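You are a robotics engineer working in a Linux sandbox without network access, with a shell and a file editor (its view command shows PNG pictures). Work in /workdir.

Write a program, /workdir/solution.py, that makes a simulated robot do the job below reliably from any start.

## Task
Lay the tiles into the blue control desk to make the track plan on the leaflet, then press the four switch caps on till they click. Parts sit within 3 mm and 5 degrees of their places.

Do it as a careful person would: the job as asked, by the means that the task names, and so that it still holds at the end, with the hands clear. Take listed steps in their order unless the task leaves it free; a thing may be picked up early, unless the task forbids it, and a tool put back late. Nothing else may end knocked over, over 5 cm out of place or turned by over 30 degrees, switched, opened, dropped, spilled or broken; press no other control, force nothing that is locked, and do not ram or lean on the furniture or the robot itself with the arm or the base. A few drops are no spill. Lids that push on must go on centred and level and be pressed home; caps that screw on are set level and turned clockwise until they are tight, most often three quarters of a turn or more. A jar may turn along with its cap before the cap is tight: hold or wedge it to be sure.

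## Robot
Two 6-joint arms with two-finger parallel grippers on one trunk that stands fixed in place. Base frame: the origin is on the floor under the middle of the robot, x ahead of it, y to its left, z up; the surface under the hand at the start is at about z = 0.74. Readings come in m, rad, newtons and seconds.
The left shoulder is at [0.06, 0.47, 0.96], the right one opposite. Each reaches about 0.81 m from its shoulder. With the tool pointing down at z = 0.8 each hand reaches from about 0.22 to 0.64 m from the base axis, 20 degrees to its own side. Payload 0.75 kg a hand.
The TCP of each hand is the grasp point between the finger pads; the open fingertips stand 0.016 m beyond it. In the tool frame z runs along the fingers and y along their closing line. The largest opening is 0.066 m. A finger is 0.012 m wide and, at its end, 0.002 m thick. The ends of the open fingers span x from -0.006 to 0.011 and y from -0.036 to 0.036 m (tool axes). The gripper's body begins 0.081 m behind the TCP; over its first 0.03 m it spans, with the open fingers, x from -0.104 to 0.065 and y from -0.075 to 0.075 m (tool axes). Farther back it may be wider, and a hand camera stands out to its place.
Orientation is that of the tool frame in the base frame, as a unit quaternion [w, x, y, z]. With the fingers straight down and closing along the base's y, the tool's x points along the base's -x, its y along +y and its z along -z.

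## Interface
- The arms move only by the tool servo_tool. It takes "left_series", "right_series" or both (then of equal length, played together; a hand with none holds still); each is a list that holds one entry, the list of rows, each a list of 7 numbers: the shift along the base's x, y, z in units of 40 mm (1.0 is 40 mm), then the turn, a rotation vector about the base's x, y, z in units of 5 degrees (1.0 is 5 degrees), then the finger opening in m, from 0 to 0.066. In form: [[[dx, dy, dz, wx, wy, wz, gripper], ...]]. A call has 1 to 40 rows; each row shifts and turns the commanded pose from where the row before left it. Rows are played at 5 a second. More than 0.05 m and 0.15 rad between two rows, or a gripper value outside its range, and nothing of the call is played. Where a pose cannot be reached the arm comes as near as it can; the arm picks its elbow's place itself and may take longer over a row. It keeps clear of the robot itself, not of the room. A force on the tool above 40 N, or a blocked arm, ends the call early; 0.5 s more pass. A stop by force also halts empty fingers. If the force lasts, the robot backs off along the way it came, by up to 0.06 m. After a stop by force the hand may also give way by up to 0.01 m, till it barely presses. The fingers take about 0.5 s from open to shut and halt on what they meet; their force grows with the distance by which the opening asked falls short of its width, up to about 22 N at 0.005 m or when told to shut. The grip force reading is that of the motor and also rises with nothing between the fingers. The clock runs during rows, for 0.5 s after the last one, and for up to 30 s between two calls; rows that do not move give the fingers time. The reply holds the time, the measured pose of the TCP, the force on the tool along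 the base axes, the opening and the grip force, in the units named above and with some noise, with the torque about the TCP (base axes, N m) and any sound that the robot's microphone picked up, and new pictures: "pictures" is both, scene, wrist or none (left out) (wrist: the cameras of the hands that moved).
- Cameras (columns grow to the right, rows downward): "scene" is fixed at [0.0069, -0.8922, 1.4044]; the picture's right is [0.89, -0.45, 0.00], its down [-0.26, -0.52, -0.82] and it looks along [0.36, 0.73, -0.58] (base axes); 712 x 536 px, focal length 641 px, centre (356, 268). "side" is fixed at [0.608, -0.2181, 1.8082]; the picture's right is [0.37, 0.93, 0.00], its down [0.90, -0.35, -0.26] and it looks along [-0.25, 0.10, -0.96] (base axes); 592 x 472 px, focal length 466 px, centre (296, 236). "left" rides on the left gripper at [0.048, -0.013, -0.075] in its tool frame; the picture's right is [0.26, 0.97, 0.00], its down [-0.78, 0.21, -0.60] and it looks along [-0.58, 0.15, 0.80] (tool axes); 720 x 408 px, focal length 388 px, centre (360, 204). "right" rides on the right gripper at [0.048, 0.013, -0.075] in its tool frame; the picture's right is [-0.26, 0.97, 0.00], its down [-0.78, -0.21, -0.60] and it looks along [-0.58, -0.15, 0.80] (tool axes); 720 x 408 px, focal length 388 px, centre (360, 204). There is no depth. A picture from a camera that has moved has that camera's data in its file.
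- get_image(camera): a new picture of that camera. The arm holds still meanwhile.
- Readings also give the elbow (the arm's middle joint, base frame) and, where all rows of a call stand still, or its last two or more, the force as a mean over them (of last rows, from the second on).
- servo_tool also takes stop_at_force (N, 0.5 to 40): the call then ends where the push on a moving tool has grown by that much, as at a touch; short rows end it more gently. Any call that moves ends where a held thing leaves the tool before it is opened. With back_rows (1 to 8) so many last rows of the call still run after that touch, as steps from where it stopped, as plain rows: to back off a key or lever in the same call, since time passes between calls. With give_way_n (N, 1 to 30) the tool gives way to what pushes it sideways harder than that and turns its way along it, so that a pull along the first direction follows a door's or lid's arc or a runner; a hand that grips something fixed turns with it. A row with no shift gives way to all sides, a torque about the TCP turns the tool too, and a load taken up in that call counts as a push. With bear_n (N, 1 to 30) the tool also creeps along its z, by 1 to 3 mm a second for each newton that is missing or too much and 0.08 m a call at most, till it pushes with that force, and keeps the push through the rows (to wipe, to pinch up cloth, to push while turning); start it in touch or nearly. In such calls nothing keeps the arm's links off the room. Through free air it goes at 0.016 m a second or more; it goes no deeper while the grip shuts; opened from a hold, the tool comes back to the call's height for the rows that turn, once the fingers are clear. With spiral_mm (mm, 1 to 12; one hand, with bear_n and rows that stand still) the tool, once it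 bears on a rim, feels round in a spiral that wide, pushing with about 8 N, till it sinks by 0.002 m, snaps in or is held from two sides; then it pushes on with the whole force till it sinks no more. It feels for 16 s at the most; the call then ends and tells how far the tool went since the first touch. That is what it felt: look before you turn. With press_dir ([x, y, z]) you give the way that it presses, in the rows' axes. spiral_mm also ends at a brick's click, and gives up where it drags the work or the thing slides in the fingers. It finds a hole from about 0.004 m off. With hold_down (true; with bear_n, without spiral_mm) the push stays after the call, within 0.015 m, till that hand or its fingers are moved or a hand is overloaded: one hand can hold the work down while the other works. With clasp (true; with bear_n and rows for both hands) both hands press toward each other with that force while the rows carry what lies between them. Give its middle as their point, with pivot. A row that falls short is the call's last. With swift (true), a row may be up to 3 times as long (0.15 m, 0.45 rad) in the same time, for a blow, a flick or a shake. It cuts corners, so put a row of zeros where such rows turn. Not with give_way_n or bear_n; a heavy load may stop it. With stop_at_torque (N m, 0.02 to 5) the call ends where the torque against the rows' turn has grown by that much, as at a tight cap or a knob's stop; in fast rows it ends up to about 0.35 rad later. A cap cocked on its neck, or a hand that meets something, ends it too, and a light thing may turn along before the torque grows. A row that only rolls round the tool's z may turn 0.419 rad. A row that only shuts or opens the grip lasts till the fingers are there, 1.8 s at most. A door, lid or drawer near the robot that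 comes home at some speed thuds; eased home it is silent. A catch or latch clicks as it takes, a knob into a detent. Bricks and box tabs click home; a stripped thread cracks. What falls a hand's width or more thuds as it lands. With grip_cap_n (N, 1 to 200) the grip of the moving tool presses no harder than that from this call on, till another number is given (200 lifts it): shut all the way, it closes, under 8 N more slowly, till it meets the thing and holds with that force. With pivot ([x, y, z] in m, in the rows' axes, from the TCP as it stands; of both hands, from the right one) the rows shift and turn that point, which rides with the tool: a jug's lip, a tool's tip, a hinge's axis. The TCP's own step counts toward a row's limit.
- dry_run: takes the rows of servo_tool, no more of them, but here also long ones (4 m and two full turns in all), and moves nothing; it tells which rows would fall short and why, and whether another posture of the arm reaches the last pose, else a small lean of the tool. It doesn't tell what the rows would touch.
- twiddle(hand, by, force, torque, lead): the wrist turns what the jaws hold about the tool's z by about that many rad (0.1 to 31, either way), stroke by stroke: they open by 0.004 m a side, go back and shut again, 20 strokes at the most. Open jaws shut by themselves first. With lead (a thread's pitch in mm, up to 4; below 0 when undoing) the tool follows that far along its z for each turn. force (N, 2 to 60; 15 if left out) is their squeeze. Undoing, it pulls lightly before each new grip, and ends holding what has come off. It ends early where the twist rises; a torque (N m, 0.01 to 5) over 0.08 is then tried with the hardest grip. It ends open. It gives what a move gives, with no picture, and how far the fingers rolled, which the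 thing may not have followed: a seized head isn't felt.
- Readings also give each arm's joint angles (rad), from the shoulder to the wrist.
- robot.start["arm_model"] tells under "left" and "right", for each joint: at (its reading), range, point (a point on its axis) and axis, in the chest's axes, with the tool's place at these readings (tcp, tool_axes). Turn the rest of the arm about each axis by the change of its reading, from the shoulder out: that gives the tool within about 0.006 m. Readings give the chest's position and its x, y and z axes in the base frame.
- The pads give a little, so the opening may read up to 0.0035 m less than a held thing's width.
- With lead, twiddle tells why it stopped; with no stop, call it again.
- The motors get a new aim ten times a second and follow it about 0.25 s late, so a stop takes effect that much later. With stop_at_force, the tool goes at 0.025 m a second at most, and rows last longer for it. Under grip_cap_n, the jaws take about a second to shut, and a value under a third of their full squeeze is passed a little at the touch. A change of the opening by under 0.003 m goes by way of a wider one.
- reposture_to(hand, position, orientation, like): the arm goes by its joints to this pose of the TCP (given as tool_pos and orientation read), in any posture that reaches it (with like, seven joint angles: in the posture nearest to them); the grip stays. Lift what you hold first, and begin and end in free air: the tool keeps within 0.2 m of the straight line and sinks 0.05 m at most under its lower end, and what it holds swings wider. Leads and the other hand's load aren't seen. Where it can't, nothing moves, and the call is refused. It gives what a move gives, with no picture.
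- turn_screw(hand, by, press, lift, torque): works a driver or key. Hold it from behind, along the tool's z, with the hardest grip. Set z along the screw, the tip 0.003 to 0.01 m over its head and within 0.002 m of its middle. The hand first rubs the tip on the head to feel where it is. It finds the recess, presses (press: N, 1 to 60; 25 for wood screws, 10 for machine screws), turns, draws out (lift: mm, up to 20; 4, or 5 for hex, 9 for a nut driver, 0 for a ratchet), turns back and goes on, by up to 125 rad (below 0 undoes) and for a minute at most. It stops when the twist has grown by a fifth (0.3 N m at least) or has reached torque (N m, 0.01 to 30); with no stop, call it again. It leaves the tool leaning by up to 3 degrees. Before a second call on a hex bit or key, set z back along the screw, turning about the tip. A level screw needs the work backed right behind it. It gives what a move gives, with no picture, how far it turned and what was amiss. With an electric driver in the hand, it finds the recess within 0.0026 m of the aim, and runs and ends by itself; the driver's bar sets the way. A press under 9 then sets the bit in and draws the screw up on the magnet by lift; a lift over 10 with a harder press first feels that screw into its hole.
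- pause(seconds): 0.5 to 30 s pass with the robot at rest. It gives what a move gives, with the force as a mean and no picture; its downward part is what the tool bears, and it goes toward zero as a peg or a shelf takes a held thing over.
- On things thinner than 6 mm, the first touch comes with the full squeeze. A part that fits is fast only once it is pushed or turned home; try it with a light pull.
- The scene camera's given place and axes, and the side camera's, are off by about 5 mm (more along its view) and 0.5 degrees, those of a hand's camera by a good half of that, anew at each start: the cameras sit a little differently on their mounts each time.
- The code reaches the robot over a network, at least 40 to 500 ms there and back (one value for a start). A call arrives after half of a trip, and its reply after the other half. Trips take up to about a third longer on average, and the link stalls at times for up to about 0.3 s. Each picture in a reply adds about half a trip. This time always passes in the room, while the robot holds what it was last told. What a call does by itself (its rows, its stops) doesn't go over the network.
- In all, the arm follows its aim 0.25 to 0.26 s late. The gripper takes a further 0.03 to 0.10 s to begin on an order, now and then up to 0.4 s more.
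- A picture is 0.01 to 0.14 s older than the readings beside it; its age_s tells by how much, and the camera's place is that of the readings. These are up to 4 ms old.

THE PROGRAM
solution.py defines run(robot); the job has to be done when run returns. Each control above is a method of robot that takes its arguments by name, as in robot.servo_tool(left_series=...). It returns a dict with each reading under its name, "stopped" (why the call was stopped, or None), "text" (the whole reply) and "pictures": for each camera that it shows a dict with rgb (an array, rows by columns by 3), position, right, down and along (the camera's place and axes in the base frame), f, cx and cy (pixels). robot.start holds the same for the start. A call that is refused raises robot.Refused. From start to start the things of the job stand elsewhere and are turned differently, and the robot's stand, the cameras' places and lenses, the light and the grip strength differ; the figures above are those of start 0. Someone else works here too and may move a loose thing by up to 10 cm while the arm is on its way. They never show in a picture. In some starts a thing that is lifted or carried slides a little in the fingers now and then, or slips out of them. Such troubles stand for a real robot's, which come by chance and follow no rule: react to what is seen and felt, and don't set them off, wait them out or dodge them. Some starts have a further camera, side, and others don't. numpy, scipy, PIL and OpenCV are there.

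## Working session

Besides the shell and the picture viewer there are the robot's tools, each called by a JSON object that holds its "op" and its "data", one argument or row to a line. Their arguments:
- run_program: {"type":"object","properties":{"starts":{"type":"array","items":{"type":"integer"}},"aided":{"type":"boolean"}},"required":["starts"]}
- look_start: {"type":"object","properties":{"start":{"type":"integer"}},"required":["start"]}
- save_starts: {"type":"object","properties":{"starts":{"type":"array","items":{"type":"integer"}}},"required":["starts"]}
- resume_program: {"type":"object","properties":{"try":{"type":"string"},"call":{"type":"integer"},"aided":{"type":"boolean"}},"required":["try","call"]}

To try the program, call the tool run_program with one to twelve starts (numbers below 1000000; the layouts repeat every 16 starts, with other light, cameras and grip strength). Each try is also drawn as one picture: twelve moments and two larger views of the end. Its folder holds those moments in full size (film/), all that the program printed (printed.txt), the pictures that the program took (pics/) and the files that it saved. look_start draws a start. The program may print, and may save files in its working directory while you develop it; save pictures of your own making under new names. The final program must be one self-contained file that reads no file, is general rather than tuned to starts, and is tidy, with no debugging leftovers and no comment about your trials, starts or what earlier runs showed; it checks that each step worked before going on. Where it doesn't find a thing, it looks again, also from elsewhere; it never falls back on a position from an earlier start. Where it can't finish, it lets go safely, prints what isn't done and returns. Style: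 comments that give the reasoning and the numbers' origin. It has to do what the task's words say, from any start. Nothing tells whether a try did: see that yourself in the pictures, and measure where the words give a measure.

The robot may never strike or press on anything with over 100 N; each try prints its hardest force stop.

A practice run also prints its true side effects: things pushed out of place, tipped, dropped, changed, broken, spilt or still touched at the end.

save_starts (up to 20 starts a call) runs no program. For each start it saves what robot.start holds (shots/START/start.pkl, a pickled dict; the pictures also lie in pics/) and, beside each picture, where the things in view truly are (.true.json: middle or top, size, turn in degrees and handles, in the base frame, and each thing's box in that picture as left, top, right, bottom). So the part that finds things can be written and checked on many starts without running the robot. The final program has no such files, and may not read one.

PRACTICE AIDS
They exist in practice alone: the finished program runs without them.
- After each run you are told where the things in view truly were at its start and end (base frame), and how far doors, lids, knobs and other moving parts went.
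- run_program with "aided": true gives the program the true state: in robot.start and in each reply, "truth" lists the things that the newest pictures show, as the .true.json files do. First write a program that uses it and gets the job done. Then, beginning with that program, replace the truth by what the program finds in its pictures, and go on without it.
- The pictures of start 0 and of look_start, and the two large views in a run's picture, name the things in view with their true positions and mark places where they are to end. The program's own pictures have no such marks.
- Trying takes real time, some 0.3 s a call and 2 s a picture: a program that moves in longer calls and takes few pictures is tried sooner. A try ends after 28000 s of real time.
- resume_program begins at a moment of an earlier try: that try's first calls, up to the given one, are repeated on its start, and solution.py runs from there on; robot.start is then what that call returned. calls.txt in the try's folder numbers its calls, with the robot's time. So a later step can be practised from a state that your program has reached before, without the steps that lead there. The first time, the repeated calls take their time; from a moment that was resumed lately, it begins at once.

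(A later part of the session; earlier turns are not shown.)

```bash
cd /workdir && cat src/80_plan.py src/90_job.py
```

```text
# ---------------------------------------------------------------- planning a grip

TILTS = np.arange(-45, 46, 5) * DEG
DETOUR = 3.0                # the strain that is worth setting a part down and gripping it anew
REACH_GAPS = (8.5 * MM, 4 * MM)     # between finger and part before the grip: as a rule, and in a crowd
RELEASE_GAP = 4 * MM        # how far each finger opens to let go
GUIDED = 8.5 * MM           # this high over its seat, a tile's foot is in the pocket beyond its chamfer
TIP = np.array([3.8, 0, 16]) * MM   # midway between the fingertips, in the tool's frame
# The end of a finger: the corners of its tip and its outer corners 12, 24 and 40 mm up.
FINGER_END = np.array([(-1, 0, 16), (9, 0, 16), (-1, 2, 16), (9, 2, 16), (-5, 5, 4), (11, 7, 4),
                       (-10, 8, -8), (14, 12, -8), (-17, 16, -24), (17, 19, -24)]) * MM


def grips_of(kind, askew):
    """The tool's poses in the part's frame, and the strain that each counts for.

    A deep grip lets a part slide a little without falling.  A shallow one gets a tile into
    its pocket before the fingers meet its neighbours.  Grips askew are for tight corners.
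    """
    # How deep the fingertips reach, how they are swivelled and rolled, and the strain of that.
    styles = [(13 * MM, 0, 0, 0.0), (7.5 * MM, 0, 0, 0.7)] if is_tile(kind) else [(11.5 * MM, 0, 0, 0.0)]
    if askew:
        styles += [(11 * MM, swivel * 11 * DEG, roll * 10 * DEG, 1 + 0.7 * swivel ** 2 + roll ** 2)
                   for swivel in (range(-2, 3) if is_tile(kind) else [0]) for roll in (-1, 0, 1)]
    grips, strains = [], []
    for (depth, swivel, roll, strain), turn, tilt in itertools.product(styles, range(4 if is_tile(kind) else 1), TILTS):
        rotation = tool_rotation(0, tilt)
        position = -rotation @ (TIP - (0, 0, 0.4 * depth))
        position[2] = -depth - (FINGER_END @ rotation[2]).min()
        skew = level_pose(0, 0, -depth, turn * 90 * DEG + swivel) @ from_vector([0, 0, 0, roll, 0, 0])
        grips.append(skew @ make_pose(rotation, position + UP * depth))
        strains.append(strain + ((tilt - 3 * DEG) / (30 * DEG)) ** 2)
    return np.array(grips), np.array(strains)


class Plan:
    """The best way to take a part toward its goal: by which arm, with what grip and finger gap.

    No arm reaches everything in every turn, so there are also spots on the table where the
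    part can be set down and gripped anew, each with the strain of the way on from there.
    """

    def __init__(self, scene, part, goal, random):
        self.scene, self.part, self.goal = scene, part, goal
        self.others = [other for other in scene.all_parts() if other is not part]
        self.spots = self.free_spots()
        self.choose(*grips_of(part.kind, askew=False), random)
        if self.total > 3 * DETOUR:
            self.choose(*grips_of(part.kind, askew=True), random)

    def choose(self, grips, awkward, random):
        scene, part = self.scene, self.part
        tools = like_poses(part.kind, part.pose)[:, None] @ grips
        tight = np.array([8 * np.maximum(1 - self.finger_room(tools, gap) / (3 * MM), 0) + 1.5 * rank
                          for rank, gap in enumerate(REACH_GAPS)])
        # The hand comes straight down, so its fingers should be about level with each other.
        unlevel = (tools[..., 2, 1] / math.sin(20 * DEG)) ** 4
        taking = np.array([self.strain(arm, tools) + tight.min(0) + unlevel + awkward + 0.1 * (arm is not scene.active)
                           for arm in scene.arms])
        placing = np.array([self.goal_strain(arm, grips).min(0) + 0.5 * awkward for arm in scene.arms])[:, None]
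        resting = np.array([self.strain(arm, self.spots[:, None] @ grips) for arm in scene.arms])
        self.onward = DETOUR + (resting + awkward + placing).min((0, 2))
        total = taking + np.minimum(placing, (resting + self.onward[:, None]).min(1, keepdims=True))
        arm, like, grip = np.unravel_index((total + random(total.shape)).argmin(), total.shape)
        self.total, self.arm = total[arm, like, grip], scene.arms[arm]
        self.grip, self.gap = invert(part.pose) @ tools[like, grip], REACH_GAPS[tight[:, like, grip].argmin()]
        note("plan", part.kind, self.arm.hand, "like", like, "grip", grip // len(TILTS), "tilt %.0f" % (TILTS[grip % len(TILTS)] / DEG), "total %.2f direct %.2f" % (self.total, (taking + placing).min()), "gap", self.gap)  # DEV

    def strain(self, arm, tools):
        """The arm's strain in these poses and above them; infinite where the hand's body has no room."""
        strain = arm.strain(tools)
        easy = np.isfinite(strain)
        room = (self.distance(carried(tools[easy], BODY_BALLS[:, :3])) - BODY_BALLS[:, 3]).min(-1)
        strain[easy] = (np.maximum(strain[easy], arm.strain(at_cruise(tools[easy])))
                        + np.where(room < 0, np.inf, 2 * np.maximum(1 - room / (8 * MM), 0)))
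        return strain

    def distance(self, points):
        """From the table, the desk with its pins, and the other parts."""
        local = apply(invert(self.scene.desk), points)
        return np.min([points[..., 2] - TABLE_Z, self.scene.room.desk_distance(points)]
                      + [box_distance(local - pin[:3, 3], (-5 * MM, -5 * MM, -FAR), (5 * MM, 5 * MM, 0)) for pin in PINS]
                      + [part_distance(part, points) for part in self.others], axis=0)

    def finger_room(self, tools, gap):
        one = FINGER_END + (0, half_of(self.part.kind) + gap, 0)
        return self.distance(carried(tools, np.vstack([one, one * (1, -1, 1)]))).min(-1)

    def shortfall(self, tools):
        """How far over each of these poses the fingers first have room to open."""
        heights = np.arange(0, 15, 0.75) * MM
        raised = np.repeat(tools[:, None], len(heights), axis=1)
        raised[..., 2, 3] += heights
        return heights[np.minimum(self.finger_room(raised, RELEASE_GAP), 0.1 * MM).argmax(1)]

    def goal_strain(self, arm, grips):
        """For each of the goal's like poses and each grip."""
        tools = like_poses(self.goal.kind, self.scene.desk @ self.goal.pose)[:, None] @ grips
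        strain = self.strain(arm, tools)
        easy = np.isfinite(strain)
        short = self.shortfall(tools[easy])
        strain[easy] += (0.04 * short + np.maximum(short - GUIDED, 0)) / MM
        return strain

    def free_spots(self):
        """Poses on the bare table, away from its edge, where both arms reach best."""
        room, kind = self.scene.room, self.part.kind
        grid = apply(room.anchor, TABLE_GRID[TABLE_GRID[:, 1] > -0.19])
        grid[:, 2] = TABLE_Z + height_of(kind)
        free = np.min([room.desk_distance(grid), room.furniture_distance(grid) - 0.04]
                      + [part_distance(part, grid) for part in self.others], axis=0)
        stretch = np.max([np.linalg.norm((grid - arm.chain.shoulder)[:, :2], axis=1) for arm in self.scene.arms], axis=0)
        stretch[free < 1.4 * half_of(kind) + 14 * MM] = np.inf
        spots = []
        for _ in range(6):
            spot = grid[stretch.argmin()]
            stretch[np.linalg.norm(grid - spot, axis=1) < 0.035] = np.inf
            spots += [level_pose(*spot, turn * DEG) for turn in range(0, 360, 15)]
        return np.array(spots)


# ---------------------------------------------------------------- doing the job

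def bottom_of(kind):
    return -UP * height_of(kind)


class Job:
    def __init__(self, robot):
        self.scene = Scene(robot)
        self.random = np.random.default_rng(0)

    @staticmethod
    def hover(arm, tool):
        """A pose over this one from which the camera has what lay between the fingers in full view."""
        ways = [tool[:3, :3] @ (GAZE * share + UP * (1 - share)) for share in (0.8, 0.5, 0.25, 0)] + [UP]
        tools = np.array([shifted(tool, way / way[2] * 44 * MM) for way in ways if abs(way[2]) > 0.6])
        return tools[np.minimum(arm.strain(tools), 99).round().argmin()]

    def approach(self, plan):
        """Look at the part from close by; tell whether it lies where the plan has it."""
        scene, arm, part = self.scene, plan.arm, plan.part
        arm.opening = WIDE_OPEN
        view = scene.look_from(arm, self.hover(arm, part.pose @ plan.grip))
        tilt = 0.5 + min(tilt_of(part.pose) / DEG, 10) / 2
        pose = scene.measure(view, part.kind, part.pose, spread_of(5, 3, tilt, 3))
        if pose is None:
            scene.loose.remove(part)
            scene.notice(view)
            return False
        expected, part.pose = part.pose, pose
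        return lies_at(part.kind, pose, expected, 10 * MM, 7 * DEG)

    def measure_held(self, arm, view, kind, held):
        """The part's pose in the tool's frame: it may have slid down, or less often turned."""
        for spread in (spread_of(1.5, 4, 1.5, 1), spread_of(4, 4, 10, 12)):
            pose = self.scene.measure(view, kind, arm.tool @ held, spread)
            if pose is not None:
                return invert(arm.tool) @ pose
        return None

    def pick(self, plan):
        """Grip the part; give its pose in the tool's frame, or None if it isn't held."""
        arm, part = plan.arm, plan.part
        tool, opening = part.pose @ plan.grip, 2 * (half_of(part.kind) + plan.gap)
        arm.opening = opening
        arm.move(shifted(tool, UP * 5 * MM + arm.slope(18 * MM)))
        if arm.lower(TIP, apply(tool, TIP), plumb=5 * MM, step=7 * MM) < 2.5 * MM:
            arm.set_fingers(0)
            note("  width %.1f" % (arm.width * 1000), show(invert(tool) @ arm.tool))  # DEV
            if arm.holds(part.kind):
                held = self.measure_held(arm, arm.look(), part.kind, invert(plan.grip))
                if held is not None:
                    self.scene.loose.remove(part)
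                    return held
            arm.set_fingers(opening)
        arm.rise(30 * MM)
        return None

    def carry(self, plan, held):
        """Take the held part to its goal or to a spot on the way there; give where it was put."""
        scene, arm, goal, kind = self.scene, plan.arm, plan.goal, plan.part.kind
        likes = like_poses(kind, goal.pose)
        pinned = any(apart(pin, goal.pose) < MM for pin in PINS)
        # How high over its seat the part is when its underside meets the pin or the pocket's mouth.
        mouth = PIN_HEIGHT * pinned + height_of(kind) - goal.pose[2, 3]
        for attempt in itertools.count():
            grip = invert(held)
            strains = np.r_[np.minimum(plan.goal_strain(arm, grip[None])[:, 0], 200) + 300 * (attempt >= 5),
                            np.minimum(plan.strain(arm, plan.spots @ grip), 100) + np.minimum(plan.onward, 50)]
            choice = strains.argmin()
            home = choice < len(likes)
            note("carry", kind, "choice", choice, len(likes), "%.2f" % strains[choice])  # DEV
            place = scene.desk @ likes[choice] if home else plan.spots[choice - len(likes)]
            plumb = mouth if home else 0.0
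            above = shifted(place @ grip, UP * plumb)
            if apart(arm.tool, above) > 15 * MM or turn_between(arm.tool, above) > 15 * DEG:
                arm.travel(at_cruise(shifted(above, UP * 40 * MM)))
            arm.move(shifted(above, arm.slope(28 * MM)))
            view = arm.look()
            if not arm.holds(kind):
                raise Halted(f"the {kind} has slipped out")
            measured = self.measure_held(arm, view, kind, held)
            if measured is not None:
                before, held = held, measured
                if attempt < 8 and not lies_at(kind, held, before, 4 * MM, 5 * DEG):
                    continue
            if home:
                if not scene.track_desk(view, Part(kind, arm.tool @ held)):
                    next(scene.survey_desk(arm, [goal], Part(kind, held)), None)
                    continue
                place = scene.desk @ likes[choice]
            arm.move(shifted(place @ invert(held), UP * plumb + arm.slope(15 * MM)))
            if not home:
                arm.lower(apply(held, bottom_of(kind)), apply(place, bottom_of(kind)) - UP * 6 * MM, plumb=0, step=4 * MM)
                return arm.tool @ held
            if self.insert(plan, held, place, mouth):
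                return place
            arm.rise((place @ invert(held))[2, 3] + mouth + 35 * MM - arm.tool[2, 3])

    @staticmethod
    def insert(plan, held, place, mouth):
        """Lower the held part till pocket or pin guide it well; tell whether it went that deep."""
        arm, kind = plan.arm, plan.part.kind
        # The fingers need room to open.  A cap is let go before it meets its catch.
        short = max(plan.shortfall((place @ invert(held))[None])[0], 1 * MM if is_tile(kind) else 2.5 * MM)
        point, target = apply(held, bottom_of(kind)), apply(place, bottom_of(kind)) + UP * short
        height = arm.lower(point, target, plumb=mouth - short, step=4.5 * MM)
        note("  lowered: short %.1f left %.1f" % (short * 1000, height * 1000), show(invert(place) @ arm.tool @ held))  # DEV
        # Halted on a rim, the part is pressed lightly and rubbed round till it drops in.
        for radius in np.array([1.5, 2.5, 2.5, 4]) * MM:
            if height < 2 * MM:
                break
            arm.press(point, 3)
            arm.rub(point, radius)
            note("  RUB %.1f" % (radius * 1000), show(invert(place) @ arm.tool @ held))  # DEV
            height = arm.lower(point, np.r_[apply(arm.tool, point)[:2], target[2]], plumb=FAR, step=4.5 * MM)
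            note("  lowered: left %.1f" % (height * 1000), show(invert(place) @ arm.tool @ held))  # DEV
        return height < 2 * MM and np.linalg.norm((apply(arm.tool, point) - target)[:2]) < 5 * MM

    def press_on(self, plan):
        """Press on a part's top with the shut fingertips: a tile lightly, a cap till it clicks."""
        arm, top = plan.arm, plan.part.pose[:3, 3]
        clicks, rotation = arm.clicks, arm.tool[:3, :3]
        tip = TIP - (np.clip(rotation[2, 0] * 20, -3, 3) * MM, 0, 0)        # toward its lower corner
        arm.opening = 0
        for height in (28 * MM, 16 * MM):
            arm.move(make_pose(rotation, top - rotation @ tip + arm.slope(height)))
        touched = arm.lower(tip, top - UP * 7 * MM, plumb=8 * MM, step=4 * MM) > 1.5 * MM
        # A cap clicks at about 10 N, but only if it is pressed in its middle.
        for force in (6,) if is_tile(plan.part.kind) else (7, 11, 15, 19, 23):
            off = apply(arm.tool, tip) - top
            note("  PRESS", force, off * 1000, "load %.1f" % arm.load(tip))  # DEV
            if arm.clicks > clicks or not touched or math.hypot(*off[:2]) > 3.5 * MM or off[2] < -7 * MM:
                break
            arm.press(tip, force)
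        arm.relax()

    def check(self, arm, goal, place, clicked):
        """Step back and see where the part has come to lie."""
        scene, kind = self.scene, goal.kind
        hover = self.hover(arm, arm.tool)
        arm.rise(28 * MM)
        arm.opening = WIDE_OPEN
        arm.move(hover)
        view = arm.look()
        seat = scene.desk @ goal.pose
        if apart(place, seat) < PITCH / 2:
            if not scene.track_desk(view, Part(kind, place)):
                view = next(scene.survey_desk(arm, [goal]), view)
            seat = scene.desk @ goal.pose
            place = make_pose(place[:3, :3], seat[:3, 3])
        for height, spread in ((0, spread_of(2, 3, 3, 2)), (5 * MM, spread_of(3, 5, 8, 5))):
            pose = scene.measure(view, kind, shifted(place, UP * height), spread)
            if pose is not None:
                if lies_at(kind, pose, seat) and (is_tile(kind) or clicked):
                    scene.fitted.append(goal)
                else:
                    scene.loose.append(Part(kind, pose))
                return

    def withdraw(self, arm):
        """Set down whatever the hand still holds, open it and raise it."""
        if arm.opening == 0 and arm.width > 5 * MM:
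            arm.lower(TIP, np.r_[apply(arm.tool, TIP)[:2], TABLE_Z], plumb=FAR, step=5 * MM)
        arm.relax()
        arm.set_fingers(min(arm.width + 2 * RELEASE_GAP, WIDE_OPEN))
        arm.rise(35 * MM)

    def plan_for(self, goal, near, attempt):
        """Find a part for this goal and a way to take it; None if there is none, or no need."""
        scene = self.scene
        scene.find_missing(goal.kind, near)
        parts = [part for part in scene.loose if part.kind == goal.kind]
        parts = [part for part in parts if scene.room.desk_distance(part.pose[:3, 3] - UP) < TILE_HALF] or parts
        blocked = any(apart(part.pose, scene.desk @ goal.pose) < half_of(part.kind) + half_of(goal.kind) - 3 * MM
                      for part in scene.loose if part not in parts)
        if goal in scene.fitted or blocked:
            return None
        # What has failed more than once is tried in another way.
        plans = [Plan(scene, part, goal, lambda shape: self.random.uniform(0, max(attempt - 3, 0), shape))
                 for part in parts]
        return min((plan for plan in plans if plan.total < math.inf), key=lambda plan: plan.total, default=None)

    def fit(self, goal):
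        """Bring one part to its goal, in as many goes as that takes."""
        scene, kind, last_seen, presses = self.scene, goal.kind, None, 0
        clicks = scene.clicks
        for attempt in range(12):
            if goal in scene.fitted:
                return
            note("== step", kind, attempt)  # DEV
            plan = self.plan_for(goal, last_seen, attempt)
            if plan is None:
                return
            arm, part, last_seen = plan.arm, plan.part, plan.part.pose
            try:
                if not self.approach(plan):
                    continue
                seat = scene.desk @ goal.pose
                if presses < 2 and apart(part.pose, seat) < 4 * MM and lies_at(kind, part.pose, seat, 12 * MM, 12 * DEG):
                    presses += 1
                    self.press_on(plan)
                    scene.loose.remove(part)
                else:
                    held = self.pick(plan)
                    if held is None:
                        continue
                    last_seen, presses = self.carry(plan, held), 0
                    arm.relax()
                    arm.set_fingers(min(max(arm.width, 2 * half_of(kind)) + 2 * RELEASE_GAP, WIDE_OPEN))
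                self.check(arm, goal, last_seen, scene.clicks > clicks)
            except Halted:
                note("HALTED", arm.width, arm.tool[:3, 3] * 1000)  # DEV
                last_seen = arm.tool
                with contextlib.suppress(Halted):
                    self.withdraw(arm)

    def complete(self, goals):
        """Fit these goals and look them all over; a part that was in a tight spot may be free by then."""
        for _ in range(3):
            for goal in goals:
                self.fit(goal)
            self.scene.review_desk(goals)
            if all(goal in self.scene.fitted for goal in goals):
                return
        raise Stuck("a part could not be found, reached or fitted")

    def do(self):
        self.scene.calibrate()
        self.scene.search([goal.kind for goal in GOALS])
        self.complete(TILE_GOALS)
        self.complete(GOALS)


def run(robot):
    job = Job(robot)
    try:
        job.do()
        print("The tiles are laid and the four caps have clicked on.")
    except (Stuck, Halted) as trouble:
        print(f"Stopped: {trouble}.  Not done: {', '.join(goal.kind for goal in job.scene.undone())}.")
        with contextlib.suppress(Halted):
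            job.withdraw(job.scene.active or job.scene.arms[0])
    with contextlib.suppress(Halted):
        job.scene.use(None)
```

```bash
cd /workdir && cat nv.py t51.py t52.py ed.py sm.sh rp.py x20.py
```

```text
import pickle,glob,numpy as np,cv2,sys,time
exec(open('/workdir/solution.py').read()); _STATE['file']='/tmp/dbg_nv.txt'; open('/tmp/dbg_nv.txt','w')
def cases(pat='*'): return [c for f in sorted(glob.glob(f'/workdir/v/notice_{pat}.pkl')) for c in pickle.load(open(f,'rb'))]
def mkview(c):
    rgb=cv2.imread(c['file'])[...,::-1].copy(); R=c['camera']
    v=View(dict(rgb=rgb,f=c['f'],cx=c['c'][0]+.5,cy=c['c'][1]+.5,right=R[:3,0],down=R[:3,1],along=R[:3,2],position=R[:3,3]))
    v.clear=np.unpackbits(c['clear'])[:v.clear.size].reshape(v.clear.shape).copy(); return v
def mkscene(c):
    s=Scene.__new__(Scene); s.room=Room(); s.room.__dict__.update(c['room']); s.loose=[Part(*p) for p in c['loose']]; s.fitted=[Part(*p) for p in c['fitted']]; return s
def tname(t): return t['name'].replace(' tile','').replace(' switch','')
def draw(img,v,kind,pose,col,k=1):
    e=outline(kind,invert(invert(v.camera)@pose)[:3,3])
    for p in v.pixels_of(apply(pose,e[:,:3])): cv2.circle(img,(int((p[0]+.5)*k),int((p[1]+.5)*k)),0 if k==1 else 1,col,-1)
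from nv import *
D=pickle.load(open('v/drop.pkl','rb')); R=pickle.load(open(f'/tmp/rough{sys.argv[1]}.pkl','rb')); out={}
def settle(kind,pose):
    if is_tile(kind): return pose
    return centred(kind,rot_z(math.atan2(pose[1,2],pose[0,2]))@rot_y(round(tilt_of(pose)/(90*DEG))*90*DEG),apply(pose,middle_of(kind)))
for i,G in R.items():
    c=D[i]; v=mkview(c); s=mkscene(c); kind=c['kind']; mid=np.array(c['t']['centre']); L=[]
    for pose in G:
        for sp,radii in ((spread_of(8,8,10,6),(7,4,3)),(spread_of(4,4,4,3),(3,2,2))):
            g=invert(v.camera)@settle(kind,pose); f=Fit(v,outline(kind,invert(g)[:3,3]),g,sp,radii); pose=v.camera@f.pose
        m=apply(pose,middle_of(kind))
        if f.quality<.55: continue
        ray=(mid-v.camera[:3,3]); ray/=np.linalg.norm(ray); e=m-mid
        L.append(dict(q=f.quality,vis=f.visible,count=f.count,pose=pose,ok=confirm(v,kind,f) is not None,top=top_shows(invert(f.pose)[:3,3]),z=m[2],side=np.linalg.norm(e-ray*(e@ray))*1000,depth=e@ray*1000,dt=tilt_of(pose)/DEG-c['t']['tilt'],
           known=min([np.linalg.norm(m-t['centre']) for t in c['truth'] if t['name'][-3:] in ('ile','cap') and np.linalg.norm(t['centre']-mid)>.004]+[1])))
    out[i]=L
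pickle.dump(out,open(f'/tmp/fine{sys.argv[1]}.pkl','wb'))
from nv import *
import collections
D=pickle.load(open('v/drop.pkl','rb')); F={**pickle.load(open('/tmp/fine0.pkl','rb')),**pickle.load(open('/tmp/fine1.pkl','rb'))}
st=collections.defaultdict(list); bad=[]
for i,L in sorted(F.items()):
    c=D[i]; t=c['t']; cls=('tile' if is_tile(c['kind']) else 'cap','up' if t['tilt']<4 else 'down' if t['tilt']>100 else 'side')
    if not is_tile(c['kind']) and .755<t['centre'][2]<.7735: continue
    L=[l for l in L if l['vis']>.75 and .735<l['z']<.80 and l['known']>.012]
    right=lambda l:l['side']<13 and abs(l['dt'])<(12 if is_tile(c['kind']) else 30)
    ok=sorted([l for l in L if l['ok']],key=lambda l:-l['q']-.15*l['top'])
    r='none' if not ok else 'right' if right(ok[0]) else 'wrong'
    st[cls].append((r,max([l['q'] for l in L if right(l)]+[0]),max([l['q'] for l in ok if not right(l)]+[0]),ok[0]['depth'] if r=='right' else np.nan))
    if r!='right': bad.append((i,ok[0] if ok else None))
np.set_printoptions(precision=2)
for k,L in sorted(st.items()): print(k,dict(collections.Counter(l[0] for l in L)),'q right',np.percentile([l[1] for l in L],[0,10,25,50]),'q wrong',np.percentile([l[2] for l in L],[50,75,90,100]),'depth',np.nanpercentile([l[3] for l in L],[0,25,75,100]).round())
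X=[]
for i,l in bad[:28]:
    c=D[i]; v=mkview(c); img=cv2.resize(cv2.imread(c['file']),None,fx=2,fy=2)
    if l: draw(img,v,c['kind'],l['pose'],(0,0,255),2)
    im=cv2.resize(cv2.getRectSubPix(img,(300,300) if is_tile(c['kind']) else (200,200),tuple(2*v.pixels_of(np.array(c['t']['centre'])))),(200,200),interpolation=cv2.INTER_AREA)
    cv2.putText(im,'%d %s'%(i,'%.2f %.0f'%(l['q'],l['side']) if l else ''),(2,14),0,.5,(255,0,255),1); X.append(im)
X+=[X[0]*0]*(-len(X)%7); cv2.imwrite('v/m.png',np.vstack([np.hstack(X[i:i+7]) for i in range(0,len(X),7)]))
def sub(p,*pairs):
    p='/workdir/src/'+p;s=open(p).read()
    for a,b in pairs:
        assert a in s,(p,a);s=s.replace(a,b)
    open(p,'w').write(s)
#!/bin/bash
# sm.sh RUN: unusual events
for d in runs/$1_start*; do echo "--- $d $(tail -1 $d/dbg.txt) relays $(grep -c '== step.* [1-9]$' $d/dbg.txt) rubs $(grep -c RUB $d/dbg.txt) snaps $(grep -c snap $d/dbg.txt)"; grep -E '!!|HALTED|AMISS|width ([0-9]|1[0-5]|[23][0-9]|4[0-2]|4[6-9]|[56][0-9])\.|measure.* None' $d/dbg.txt | grep -v "None \['heard: snap'\]" | cut -c1-${3:-210} | head -${2:-8}; done
"""replay(run) -> (globals of that run's solution, list of views with .tool,.p,.c; job)"""
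from dev import *
import os
from pm import picfiles
def calls(run):
    f=open(glob.glob(f'/workdir/runs/{run}/log.pkl')[0],'rb');o=[]
    while True:
        try:o.append(pickle.load(f))
        except EOFError:return o
class End(BaseException): pass
class Replay:
    class Refused(Exception): pass
    def __init__(s,run,upto):
        s.C=calls(run);s.i=0;s.files=picfiles(run+'/');s.upto=upto
        s.start=s.C[0][2]
        for c,p in s.start['pictures'].items(): p['rgb']=cv2.imread(f'/workdir/runs/{run}/pics/000_{c}.png')[...,::-1].copy()
    def __getattr__(s,name):
        def call(**kw):
            s.i+=1
            if s.i>=min(len(s.C),s.upto+1): raise End()
            n,k,r,p=s.C[s.i]; assert n==name and k.keys()==kw.keys(),(s.i,n,name,k.keys(),kw.keys())
            r=dict(r); r['pictures']={c:dict(pp,rgb=cv2.imread(s.files[p-1])[...,::-1].copy()) for c,pp in r['pictures'].items()}
            return r
        return call
def replay(run,upto=10**9,patch=None):
    g={}; exec(compile(open(f'/workdir/runs/{run}/solution.py').read(),'sol','exec'),g)
    g['_STATE']['file']='/tmp/dbg_replay.txt'; open('/tmp/dbg_replay.txt','w')
    jobs=[]; J=g['Job'].__init__
    def init(s,*a): jobs.append(s); J(s,*a)
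    g['Job'].__init__=init
    if patch: patch(g)
    try: g['main'](g['Recorder'](Replay(run,upto)))
    except End: pass
    return g,jobs[0]

def main(robot):
    import pickle
    job = Job(robot); scene = job.scene
    seed = int(abs(robot.start["right_tool_pos"][0]) * 1e4) + int(abs(robot.start["left_tool_pos"][1]) * 1e4)
    rnd = np.random.default_rng(seed)
    scene.calibrate(); scene.search([g.kind for g in GOALS])
    laid = [0, 0, 5, 8, 12][seed % 5]
    note("LAID", laid)
    for goal in GOALS[:laid]: job.fit(goal)
    out = []
    for k in range(16 if laid < 8 else 10):
        goals = [g for g in scene.undone() if any(p.kind == g.kind for p in scene.loose)]
        caps = [g for g in goals if not is_tile(g.kind)]
        if not goals: break
        goal = rnd.choice(caps if caps and rnd.random() < 0.3 else goals)
        part = rnd.choice([p for p in scene.loose if p.kind == goal.kind])
        plan = Plan(scene, part, goal, lambda s: 0)
        arm = plan.arm
        try:
            if plan.total > 9 or not job.approach(plan): continue
            held = job.pick(plan)
            if held is None: continue
            mode = rnd.random()
            tool = None
            for _ in range(200):
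                if mode < 0.5 or not scene.loose: spot = apply(scene.desk, (rnd.uniform(-.125, .125), rnd.uniform(-.1, .05), 0))
                elif mode < 0.85: spot = rnd.choice(scene.loose).pose[:3, 3] + rnd.uniform(-.03, .03, 3)
                else: spot = arm.tool[:3, 3] + rnd.uniform(-.05, .05, 3)
                t = make_pose(rot_z(rnd.uniform(-.5, .5)) @ arm.tool[:3, :3], (spot[0], spot[1], CRUISE_Z))
                if arm.strain(t) < 1 and apply(invert(scene.desk), spot)[1] > -.15: tool = t; break
            if tool is None: tool = at_cruise(arm.tool)
            arm.travel(tool)
            step = np.r_[rnd.uniform(-1, 1, 2) * 0.012, 0, 0, 0, 0]
            rows = [[*(step[:3] / .04), 0, 0, 0, w] for w in (0, .066, .066)]
            rows = [[*(-2 * step[:3] / .04), 0, 0, 0, 0]] + rows + [[*(-step[:3] / .04), 0, 0, 0, .066]]
            arm.read(robot.servo_tool(**{arm.hand + "_series": [rows]})); arm.opening = WIDE_OPEN
            target = np.r_[tool[:2, 3], TABLE_Z + .02]
            tools = scene.gazes(arm, target)
            eyes = (tools @ scene.calibration.mount(arm.hand))[:, :3, 3] - target
            costs = np.linalg.norm(eyes[:, :2], axis=1) + np.linalg.norm(eyes, axis=1) + 0.03 * abs(arm.angles_for(tools) - arm.q).sum(1)
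            for j in range(min(3, len(tools))):
                c = costs.argmin(); costs[np.linalg.norm((eyes - eyes[c])[:, :2], axis=1) < 0.09] += 1
                view = scene.look_from(arm, tools[c])
                out.append(dict(k=k, kind=goal.kind, near=tool, n=_STATE["n"], p=_STATE["pic"], camera=view.camera, clear=np.packbits(view.clear), f=view.focal, c=view.centre, room=dict(scene.room.__dict__), loose=[(p.kind, p.pose) for p in scene.loose], fitted=[(p.kind, p.pose) for p in scene.fitted]))
                pickle.dump(out, open("drops.pkl", "wb"))
                scene.notice(view)
            note("DROP", k, goal.kind, tool[:3, 3] * 1000, "mode %.2f" % mode)
        except Halted:
            note("HALTED")
            with contextlib.suppress(Halted): job.withdraw(arm)
```

```bash
cd /workdir && for d in runs/014_start*; do echo "--- $d"; grep -E '== step|lowered|RUB' $d/dbg.txt | awk '/== step/{s=$0;next} {if(s){print s; s=""}; print}' | cut -c1-150 | grep -B2 -A1 RUB; done | head -90
```

```text
--- runs/014_start14
c159 p59 387s == step curve 0
c176 p62 419s   lowered: short 4.5 left 4.7 [0.8 0.4 9.2] [-0.6  0.  -0. ]
c178 p62 424s   RUB 1.5 [ 0.2 -0.3  6.8] [-0.7  0.   0.1]
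c179 p62 425s   lowered: left -0.2 [ 0.3 -0.1  4.3] [-0.6 -0.2  0.3]
--
c443 p108 844s == step turntable 0
c466 p111 876s   lowered: short 6.8 left 3.2 [-0.2  0.3  9.9] [ 0.5 -0.1  0.2]
c468 p111 881s   RUB 1.5 [0.2 0.6 9.6] [ 0.4  0.1 -0.3]
c468 p111 881s   lowered: left 2.9 [0.2 0.6 9.6] [ 0.4  0.1 -0.3]
c470 p111 886s   RUB 2.5 [0.4 0.3 9. ] [ 0.5 -0.2 -0.3]
c471 p111 887s   lowered: left 2.4 [-0.   0.4  9.2] [ 0.1 -0.4 -0.3]
c473 p111 892s   RUB 2.5 [0.2 0.4 8.9] [ 0.2 -0.5 -0.3]
c474 p111 893s   lowered: left 2.3 [0.  0.4 9.1] [-0.  -0.6 -0.5]
c476 p111 898s   RUB 4.0 [ 1.4 -0.7  6.4] [ 0. -1. -0.]
c476 p111 898s   lowered: left -0.4 [ 1.4 -0.7  6.4] [ 0. -1. -0.]
--- runs/014_start15
c275 p59 520s == step blank 0
c292 p62 547s   lowered: short 3.8 left 5.0 [ 0.5 -0.4  8.8] [0.4 0.4 0.5]
c294 p62 552s   RUB 1.5 [-0.5  0.7  4.4] [0.3 0.6 0.2]
c294 p62 552s   lowered: left 0.7 [-0.5  0.7  4.4] [0.3 0.6 0.2]
--
c441 p89 768s == step black cap 0
c458 p92 794s   lowered: short 2.5 left 7.1 [-0.5  2.   9.6] [-0.1  0.2  0.2]
c460 p92 799s   RUB 1.5 [-2.8  3.1 10.2] [0.4 0.6 0.3]
c461 p92 800s   lowered: left 7.4 [-3.2  3.4  9.9] [0.6 0.7 0.3]
c463 p92 805s   RUB 2.5 [-5.6  3.2 10.3] [0.9 1.1 0.4]
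c464 p92 806s   lowered: left 7.6 [-5.9  3.6 10.1] [1.5 1.4 0.4]
c466 p92 812s   RUB 2.5 [-8.1  6.  11.2] [1.8 2.  0.1]
c467 p92 813s   lowered: left 6.9 [-8.7  6.5  9.5] [1.9 2.4 0.2]
c469 p92 818s   RUB 4.0 [-10.2   8.5   8.7] [2.5 2.8 0.4]
c471 p92 820s   lowered: left -1.3 [-9.6  7.7  1.2] [2.8 3.1 0.3]
--
c521 p100 892s == step black cap 1
c539 p103 924s   lowered: short 2.5 left 7.3 [0.3 2.5 9.8] [ 0.3 -0.1 -0.3]
c541 p103 929s   RUB 1.5 [-0.3  4.2 10.6] [ 0.7 -0.1 -0. ]
c542 p103 930s   lowered: left 7.2 [-0.3  5.8  9.7] [ 1.8 -0.2 -0.1]
c544 p103 935s   RUB 2.5 [-3.2  7.6 10.1] [ 2.3 -0.   0.2]
c545 p103 936s   lowered: left 7.3 [-2.9  8.3  9.7] [ 2.6 -0.1 -0.1]
c547 p103 942s   RUB 2.5 [-1.5  8.8  9.9] [ 2.7 -0.2  0. ]
c547 p103 942s   lowered: left 7.5 [-1.5  8.8  9.9] [ 2.7 -0.2  0. ]
c549 p103 947s   RUB 4.0 [-1.5  8.2  9.6] [ 2.7 -0.   0.2]
c549 p103 947s   lowered: left 7.2 [-1.5  8.2  9.6] [ 2.7 -0.   0.2]
--- runs/014_start7
c271 p62 497s == step points 0
c292 p65 529s   lowered: short 1.0 left 15.2 [ 1.4 -1.2 16.2] [0.3 0.1 0.2]
c294 p65 534s   RUB 1.5 [ 1.6 -1.2 16.4] [-0.3  0.3  0.4]
c295 p65 535s   lowered: left 15.3 [ 1.6 -1.2 16.3] [-0.3  0.2  0.4]
c297 p65 540s   RUB 2.5 [ 2.7 -2.2 17.1] [-0.9  0.3  1.1]
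c299 p65 542s   lowered: left 15.7 [ 2.7 -2.2 16.7] [-0.8  0.2  1. ]
c301 p65 547s   RUB 2.5 [ 2.7 -2.  17.1] [-1.2  0.2  1.5]
c302 p65 548s   lowered: left 15.7 [ 2.7 -2.1 16.7] [-1.3  0.1  1.4]
c304 p65 553s   RUB 4.0 [ 2.7 -1.8 17. ] [-1.8  0.3  1.8]
c305 p65 554s   lowered: left 15.3 [ 2.9 -2.  16.2] [-1.8  0.   1.7]
c314 p66 565s   lowered: short 1.0 left 15.8 [ 1.7 -0.4 16.8] [ 0.3  0.8 -0. ]
c316 p66 570s   RUB 1.5 [ 1.6 -0.3 16.8] [0.1 0.8 0.1]
c316 p66 570s   lowered: left 15.8 [ 1.6 -0.3 16.8] [0.1 0.8 0.1]
c318 p66 575s   RUB 2.5 [ 1.  -0.6 16.9] [0.2 1.  0. ]
c318 p66 575s   lowered: left 15.9 [ 1.  -0.6 16.9] [0.2 1.  0. ]
c320 p66 580s   RUB 2.5 [ 0.5 -0.2 17.2] [-0.1  1.2  0.4]
c321 p66 581s   lowered: left 16.2 [ 1.  -0.6 17.2] [0.1 1.5 0.4]
c323 p66 586s   RUB 4.0 [ 0.6 -0.3 17.5] [-0.1  1.9  0.8]
c323 p66 586s   lowered: left 16.5 [ 0.6 -0.3 17.5] [-0.1  1.9  0.8]
c333 p67 597s   lowered: short 1.0 left 15.6 [ 0.1  0.8 16.6] [0.  0.2 0.1]
c335 p67 602s   RUB 1.5 [ 0.2 -0.1 16.3] [-0.2  0.4  0.4]
c335 p67 602s   lowered: left 15.3 [ 0.2 -0.1 16.3] [-0.2  0.4  0.4]
c337 p67 607s   RUB 2.5 [ 0.1 -0.2 16.4] [-0.2  0.4  0.5]
c338 p67 608s   lowered: left 15.6 [ 0.5 -0.1 16.6] [0.2 0.8 0.1]
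c340 p67 613s   RUB 2.5 [ 0.4  0.4 16.7] [-0.3  1.   0.5]
c340 p67 613s   lowered: left 15.7 [ 0.4  0.4 16.7] [-0.3  1.   0.5]
c342 p67 618s   RUB 4.0 [ 0.8  0.3 16.8] [-0.5  1.3  0.8]
c342 p67 618s   lowered: left 15.8 [ 0.8  0.3 16.8] [-0.5  1.3  0.8]
c353 p68 631s   lowered: short 1.0 left 15.3 [ 1.3 -1.2 16.3] [-0.3  0.2  0.2]
c355 p68 636s   RUB 1.5 [ 1.1 -1.1 16.7] [-0.5  0.3  0.5]
c356 p68 637s   lowered: left 15.7 [ 1.2 -1.2 16.7] [-0.4  0.3  0.5]
c358 p68 642s   RUB 2.5 [ 1.  -0.9 16.7] [-0.9  0.4  1. ]
c358 p68 642s   lowered: left 15.7 [ 1.  -0.9 16.7] [-0.9  0.4  1. ]
c360 p68 647s   RUB 2.5 [ 1.  -0.7 16.5] [-1.1  0.3  1. ]
c360 p68 647s   lowered: left 15.5 [ 1.  -0.7 16.5] [-1.1  0.3  1. ]
c362 p68 652s   RUB 4.0 [ 1.2 -0.7 16.6] [-1.   0.5  1. ]
c362 p68 652s   lowered: left 15.6 [ 1.2 -0.7 16.6] [-1.   0.5  1. ]
c373 p69 664s   lowered: short 1.0 left 15.3 [ 1.  -0.8 16.3] [-0.3 -0.2  0.4]
c375 p69 669s   RUB 1.5 [ 1.3 -1.  16.8] [-0.5  0.   0.7]
c376 p69 670s   lowered: left 15.9 [ 1.5 -1.  16.9] [-0.8  0.1  0.4]
c378 p69 675s   RUB 2.5 [ 1.3 -0.8 16.5] [-0.9  0.1  0.6]
c378 p69 675s   lowered: left 15.5 [ 1.3 -0.8 16.5] [-0.9  0.1  0.6]
c380 p69 680s   RUB 2.5 [-0.2 -0.4 16.6] [-0.9  0.1  0.7]
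c381 p69 681s   lowered: left 15.7 [ 0.8 -1.1 16.7] [-0.7  0.   0.8]
c383 p69 686s   RUB 4.0 [ 0.2 -0.7 16.3] [-1.1  0.3  1.4]
c383 p69 686s   lowered: left 15.3 [ 0.2 -0.7 16.3] [-1.1  0.3  1.4]
```

```bash
cd /workdir && for d in runs/014_start*; do grep -E '== step|lowered: short' $d/dbg.txt | awk '/== step/{s=$6" "$7;next} {print s, $0}' | cut -c1-150 ; done | sort | awk '{$3="";$4="";$5="";print}' | head -80
```

```text
black cap    lowered: short 2.5 left -0.6 [-0.1 0.4 1.9] [-0.4 -0.2 0.1]
black cap    lowered: short 2.5 left 7.1 [-0.5 2. 9.6] [-0.1 0.2 0.2]
black cap    lowered: short 2.5 left 0.9 [0.7 0.5 3.4] [1.9 1.5 0.3]
black cap    lowered: short 2.5 left -1.6 [ 0. -0.1 0.9] [-0. -0.5 -0.2]
black cap    lowered: short 2.5 left 7.3 [0.3 2.5 9.8] [ 0.3 -0.1 -0.3]
black cap    lowered: short 2.5 left -0.3 [0.5 0.2 2.2] [0.1 0.3 0.5]
black cap    lowered: short 2.5 left -0.8 [-0.3 0.3 1.7] [-0.2 -0.1 -0.1]
black cap    lowered: short 2.5 left 8.0 [-1.1 2.7 10.5] [-0. 0. -0.5]
black cap    lowered: short 2.5 left 0.8 [1.1 0.3 3.3] [-1.1 0.7 0.4]
black cap    lowered: short 2.5 left 0.8 [ 0.4 -0.1 3.3] [0. 0.1 0.4]
black cap    lowered: short 2.5 left 1.0 [-0.1 0.5 3.4] [-0.2 -1.8 0.6]
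black cap    lowered: short 2.5 left 0.1 [-0.1 -0. 2.6] [ 0.5 -0.6 0.2]
black cap    lowered: short 2.5 left 7.3 [-0.3 -2.4 9.8] [-0.3 0.2 -0. ]
black cap    lowered: short 2.5 left -0.8 [-0.3 0.3 1.7] [-0.3 -0. 0.4]
black cap    lowered: short 2.5 left 7.8 [ 0.9 -2.4 10.3] [-0.4 0. 0.6]
black cap    lowered: short 2.5 left -0.8 [0.7 0.5 1.7] [-0.6 -0.2 0.2]
black cap    lowered: short 2.5 left 0.4 [0.4 0.2 2.9] [ 0.4 0.5 -0.2]
blank 0    lowered: short 3.8 left 5.0 [ 0.5 -0.4 8.8] [0.4 0.4 0.5]
blank 0    lowered: short 3.8 left 0.4 [0.3 0.3 4.1] [ 0. -0.4 -0.2]
blank 0    lowered: short 3.0 left 0.2 [0.2 0.2 3.2] [-0.3 0.7 -0.1]
blank 1    lowered: short 1.0 left 13.7 [ 1. -0. 14.7] [-0.4 -0. -0.1]
blank 1    lowered: short 2.3 left -0.3 [-0.2 0.3 2. ] [ 0.3 -0.3 0.6]
buffer stop    lowered: short 1.0 left -1.0 [ 0.3 -0. -0. ] [-0. -0.4 0. ]
buffer stop    lowered: short 3.0 left 1.2 [-0. 0. 4.2] [-0.4 0.1 -0. ]
buffer stop    lowered: short 3.0 left 5.7 [ 0.8 -1. 8.7] [ 0.6 -0.1 0.3]
buffer stop    lowered: short 3.8 left 0.5 [-0.4 0.1 4.3] [-0.3 -0.1 0.2]
buffer stop    lowered: short 3.0 left 0.8 [ 0.3 -0.2 3.8] [ 0. 0.3 -0.4]
curve 0    lowered: short 3.0 left -0.7 [0.6 0.6 2.3] [-0.2 0.5 -0.2]
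curve 0    lowered: short 6.0 left -1.3 [-0.5 -0.2 4.7] [ 1.5 -0.7 0.3]
curve 0    lowered: short 4.5 left 4.7 [0.8 0.4 9.2] [-0.6 0. -0. ]
curve 0    lowered: short 3.8 left 0.3 [-0.2 0.3 4.1] [ 0.5 -0.3 0.6]
curve 0    lowered: short 10.5 left 0.3 [ 0.7 0.5 10.8] [-0.3 0.7 0.3]
curve 0    lowered: short 9.0 left 0.9 [-0.8 -1. 9.9] [ 0. 0. -0.4]
curve 0    lowered: short 9.0 left 1.0 [ 0.4 -0.8 10. ] [-0.5 0.1 0.5]
curve 0    lowered: short 12.8 left -1.5 [ 0.8 -1.4 11.2] [0.4 0. 0.2]
engine shed    lowered: short 9.0 left 0.0 [-0.6 0.4 9. ] [-0.2 0.3 -0.2]
engine shed    lowered: short 4.5 left -0.2 [ 0.1 -0. 4.3] [ 0. -0.4 0.6]
engine shed    lowered: short 4.5 left 0.6 [0.3 0.2 5.1] [-0.1 0.1 -0.6]
engine shed    lowered: short 3.8 left -0.1 [-0.1 0. 3.7] [0.1 0.7 0.1]
green cap    lowered: short 2.5 left -0.8 [ 0.1 -0.5 1.7] [-0.2 -0. -0.2]
green cap    lowered: short 2.5 left 0.6 [ 0.1 -0.2 3.1] [-0.1 0.5 0.6]
green cap    lowered: short 2.5 left -0.4 [ 0.2 -0.4 2.1] [-0.1 0.2 0. ]
green cap    lowered: short 2.5 left 0.9 [-0.4 -0.5 3.4] [-0.1 -0.1 -0.5]
mirrored points    lowered: short 8.2 left -0.5 [ 0.1 -0. 7.7] [-0.6 -0.1 0.2]
mirrored points    lowered: short 8.2 left -0.5 [-0.2 -0.3 7.8] [1.2 0.6 0.4]
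mirrored points    lowered: short 9.8 left 0.4 [ 0.2 -1.1 10.2] [-0.1 -0.5 0.1]
mirrored points    lowered: short 7.5 left 2.1 [-1.1 0.6 9.5] [ 0. -0.4 0.4]
platform 0    lowered: short 6.0 left -0.1 [-0. 0.3 5.9] [ 0.4 -0.5 0.2]
platform 1    lowered: short 3.8 left -0.5 [-0.2 0.2 3.3] [ 0.1 0.4 -0.3]
platform 3    lowered: short 3.0 left 0.3 [-0.1 -0.3 3.3] [-0.7 -0.2 0.2]
platform 6    lowered: short 8.2 left 1.6 [-1. 1.2 9.8] [-0.1 -0.3 0.1]
points 0    lowered: short 9.0 left -0.3 [ 0.2 -0.1 8.7] [-0.3 -0.5 -0. ]
points 0    lowered: short 7.5 left 0.3 [-0.1 -0.6 7.8] [ 0.5 -0.2 -0.4]
points 0    lowered: short 8.2 left 0.6 [-0.4 -0. 8.9] [ 0.2 -0.2 -0.2]
points 0    lowered: short 9.0 left -0.6 [-0.4 0. 8.4] [-0.6 -0.3 0.3]
points 0    lowered: short 8.2 left -0.6 [0.4 0. 7.6] [-0.5 -0.2 0.4]
points 0    lowered: short 1.0 left 15.2 [ 1.4 -1.2 16.2] [0.3 0.1 0.2]
points 0    lowered: short 8.2 left 1.1 [ 0.3 -0.3 9.4] [ 0.2 -0.1 0.3]
points 0    lowered: short 1.0 left 15.8 [ 1.7 -0.4 16.8] [ 0.3 0.8 -0. ]
points 0    lowered: short 1.0 left 15.6 [ 0.1 0.8 16.6] [0. 0.2 0.1]
points 0    lowered: short 1.0 left 15.3 [ 1.3 -1.2 16.3] [-0.3 0.2 0.2]
points 0    lowered: short 1.0 left 15.3 [ 1. -0.8 16.3] [-0.3 -0.2 0.4]
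points 1    lowered: short 9.8 left -0.5 [-0.8 0.6 9.3] [ 0.1 -0.1 0.4]
points 1    lowered: short 10.5 left -0.0 [ 0.8 -0.4 10.5] [ 0.1 -0.2 -0.1]
signal 0    lowered: short 3.0 left 1.2 [-0.1 0. 4.2] [-0.5 0.4 -0.2]
signal 0    lowered: short 9.0 left 1.2 [-1.5 1.2 10.2] [-0.2 0.1 0.2]
signal 0    lowered: short 4.5 left 0.5 [0.3 0.3 5. ] [ 0. -0. -0.2]
signal 0    lowered: short 3.8 left -0.7 [-0.2 -0.2 3. ] [-0.2 -0. 0.5]
straight 0    lowered: short 8.2 left 0.5 [-0.4 -0.1 8.8] [ 0.3 -0. -0.2]
straight 0    lowered: short 9.0 left -0.1 [-0.4 0.7 8.9] [-0.4 0.7 -0.1]
straight 1    lowered: short 8.2 left 1.0 [-0.2 0.3 9.2] [ 0.1 -0.3 0.4]
straight 1    lowered: short 9.0 left -0.5 [-0.4 -0.2 8.5] [ 0.2 -0.2 -0.1]
turntable 0    lowered: short 7.5 left -0.7 [ 0.5 -0.1 6.8] [-0.1 0.2 0.1]
turntable 0    lowered: short 6.8 left 3.2 [-0.2 0.3 9.9] [ 0.5 -0.1 0.2]
turntable 0    lowered: short 8.2 left 0.2 [ 0. -0.3 8.5] [-0.1 0.2 0.5]
turntable 0    lowered: short 8.2 left 1.4 [-1.1 0.6 9.7] [-0.5 -0.3 0.5]
```

```bash
cd /workdir && for d in runs/014_start*; do grep -B8 -E 'lowered: short 2.5 left [5-9]' $d/dbg.txt | cut -c1-190 ; done | head -70
```

```text
c450 p91 782s travel right [ 441.7 -126.8  848. ] room 20
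c451 p91 786s   arrived [-1.7 -0.8  3.2] [-0.  -2.5  0.4]
c453 p92 788s   measure black cap 1.00 0.89 black cap [0.047, 0.137, 0.865] [-0.  -0.   0.1] [ 0.2 -0.2  0. ]
c453 p92 788s   desk 0.87 329 [-0.   0.1  0.2] [ 0.1 -0.   0. ] anchor [-0.1  0.1 -0.4] [-0.1 -0.2  0.1]
c455 p92 791s   nudge [ 0.5 -0.3 -4. ] shift [ 2.  -2.1 -4. ] left [ 1.1  0.1 -0.3] slack [-2.5 16.   7.   2.2 -4.  -2. ] load 1.0
c456 p92 792s   nudge [ 0.8  0.  -4.1] shift [ 2.8  1.7 -0.7] left [ 0.3 -0.3  1. ] slack [-2.5 16.  -6.1  3.   4.  -2. ] load 0.7
c457 p92 793s   nudge [-0.  -0.4 -3.7] shift [ 0.9  0.4 -3.6] left [-0.8 -0.2 -0.5] slack [-2.5 14.2 -7.   2.  -0.3 -2. ] load -0.5
c458 p92 794s   nudge [-0.7 -0.2 -4. ] shift [-4.5 -0.2 -5.1] left [-2.  -0.6 -3.1] slack [ 2.5 16.   7.   3.  -4.   1.5] load 8.9
c458 p92 794s   lowered: short 2.5 left 7.1 [-0.5  2.   9.6] [-0.1  0.2  0.2]
--
c531 p102 911s travel right [ 435.7 -179.   848. ] room 20
c532 p102 916s   arrived [ 3.   4.7 -2.2] [-0.2 -1.7 -0.2]
c534 p103 918s   measure black cap 1.00 0.89 black cap [0.047, 0.137, 0.865] [-0.   0.1  0.1] [-0.3  0.  -0. ]
c534 p103 918s   desk 0.87 323 [-0.3  1.1  0.6] [-0.1  0.6 -0.2] anchor [-0.2  1.1  0.2] [-0.4  0.4 -0.1]
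c536 p103 920s   nudge [ 0.1  0.4 -4.4] shift [-1.8  1.6 -4.9] left [1.  1.1 0.1] slack [ 2.5 16.   6.4  3.  -4.   1.8] load 0.5
c537 p103 922s   nudge [ 0.5  0.6 -4.4] shift [ 3.2  2.6 -1.2] left [0.6 0.8 1.2] slack [ 2.5 16.  -7.   3.  -1.2  2. ] load 0.3
c538 p103 923s   nudge [ 0.   0.2 -4. ] shift [ 0.5  0.5 -3.9] left [ 0.   0.2 -0.1] slack [ 2.5 16.  -7.   3.  -4.   1.4] load 0.4
c539 p103 924s   nudge [-0.1  0.1 -4. ] shift [-4.1 -2.9 -7.3] left [-2.1 -1.5 -3.3] slack [ 2.5 16.   7.   3.  -4.  -2. ] load 9.1
c539 p103 924s   lowered: short 2.5 left 7.3 [0.3 2.5 9.8] [ 0.3 -0.1 -0.3]
c675 p123 1141s travel left [432.9 -65.4 848. ] room 20
c676 p123 1144s   arrived [-4.8  3.2  4.5] [-1.1 -1.9  0.4]
c678 p124 1146s   measure black cap 1.00 0.97 black cap [0.046, 0.162, 0.947] [0.1 0.  0. ] [ 0.1 -0.   0. ]
c678 p124 1146s   desk 0.99 283 [-0.5  1.1  0.3] [ 0.2  0.3 -0.1] anchor [-2.4  2.4 -0.4] [0.2 0.2 0.6]
c680 p124 1149s   nudge [ 1.1 -2.7 -4. ] shift [ 2.8 -4.1 -2.2] left [ 0.2 -2.1  2.9] slack [-2.5 16.  -7.   2.   3.5 -2. ] load 0.1
c681 p124 1150s   nudge [-0.  -1.5 -4.4] shift [ 0.3 -1.6 -4.3] left [-0.   0.4 -1.1] slack [-2.5 11.8 -7.   2.1  3.5 -2. ] load -0.9
c682 p124 1151s   nudge [-0.1  0.4 -3.3] shift [-1.4  1.5 -5.9] left [-0.9  1.1 -1.3] slack [-2.5 15.6  7.  -3.  -4.   2. ] load 0.6
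c683 p124 1152s   nudge [-0.7  0.9 -3.9] shift [ 1.4  2.5 -4.1] left [-1.5  2.  -3.4] slack [ 2.1 16.   7.  -1.2 -4.   2. ] load 6.4
c683 p124 1152s   lowered: short 2.5 left 7.3 [-0.3 -2.4  9.8] [-0.3  0.2 -0. ]
--
c694 p124 1176s carry black cap choice 9 24 0.09
c696 p125 1178s   measure black cap 1.00 1.00 black cap [0.046, 0.162, 0.947] [-0. -0. -0.] [ 0.2 -0.   0. ]
c696 p125 1178s   desk 1.00 281 [ 0.2  0.  -0.3] [ 0.  -0.  -0.1] anchor [-2.2  2.5 -0.7] [0.2 0.2 0.5]
c698 p125 1180s   nudge [ 2.6 -2.1 -3.8] shift [ 3.8 -3.3 -1.4] left [ 0.5 -0.8  0.2] slack [ 2.5 15.4 -7.   1.5  3.3 -1.9] load -0.1
c699 p125 1181s   nudge [ 0.3 -0.5 -3.7] shift [ 0.1 -1.2 -3.9] left [-0.4 -0.5  0.5] slack [ 1.3 12.9 -7.   1.5 -0.  -2. ] load -0.6
c700 p125 1182s   nudge [-0.4 -0.2 -3.6] shift [-3.6  0.1 -5.5] left [-2.4  1.3 -2.5] slack [-2.5 12.1  6.1  1.1 -3.9 -1.3] load -0.3
c701 p125 1183s   nudge [-1.9  1.  -3.2] shift [-1.4  0.3  0.6] left [-2.2  0.7 -1.4] slack [-2.5 14.5  7.   0.  -3.9 -1.8] load 2.3
c702 p125 1184s   nudge [-1.7  0.5 -3.9] shift [-1.6  0.2 -2.8] left [-2.4  1.1 -3.9] slack [-2.5 16.   7.   0.2 -2.8 -1. ] load 5.1
c702 p125 1184s   lowered: short 2.5 left 7.8 [ 0.9 -2.4 10.3] [-0.4  0.   0.6]
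c597 p112 986s travel right [ 486.5 -230.4  848. ] room 20
c598 p112 989s   arrived [-1.6 -0.9  2.2] [-1.8  1.3 -0.1]
c600 p113 990s   measure black cap 1.00 0.89 black cap [0.03, 0.151, 0.865] [ 0.1  0.  -0.1] [ 0.2 -0.1  0. ]
c600 p113 990s   desk 0.96 183 [-0.8 -1.  -0.9] [0.4 0.1 0.3] anchor [-0.2 -1.4 -1.4] [0.3 0.3 0.3]
c602 p113 993s   nudge [ 0.5 -0.2 -4.1] shift [ 0.3 -0.3 -4.3] left [1.5 0.1 0.4] slack [-2.5 16.   4.   1.6 -4.  -2. ] load 0.6
c603 p113 994s   nudge [ 0.9 -0.1 -4. ] shift [ 3.1  1.  -1.4] left [0.9 0.6 0.2] slack [-2.5 16.  -7.   1.2  2.1 -2. ] load 0.5
c604 p113 995s   nudge [ 0.4  0.3 -3.9] shift [ 1.   1.3 -3.9] left [-1.  -0.2 -0.6] slack [-0.9 15.8 -7.   1.7 -0.9 -1.3] load -0.1
c605 p113 996s   nudge [-0.9 -0.2 -4.2] shift [-4.8 -0.4 -6. ] left [-2.7 -1.  -3.8] slack [ 2.5 16.   7.   2.5 -4.  -2. ] load 10.4
c605 p113 996s   lowered: short 2.5 left 8.0 [-1.1  2.7 10.5] [-0.   0.  -0.5]
```

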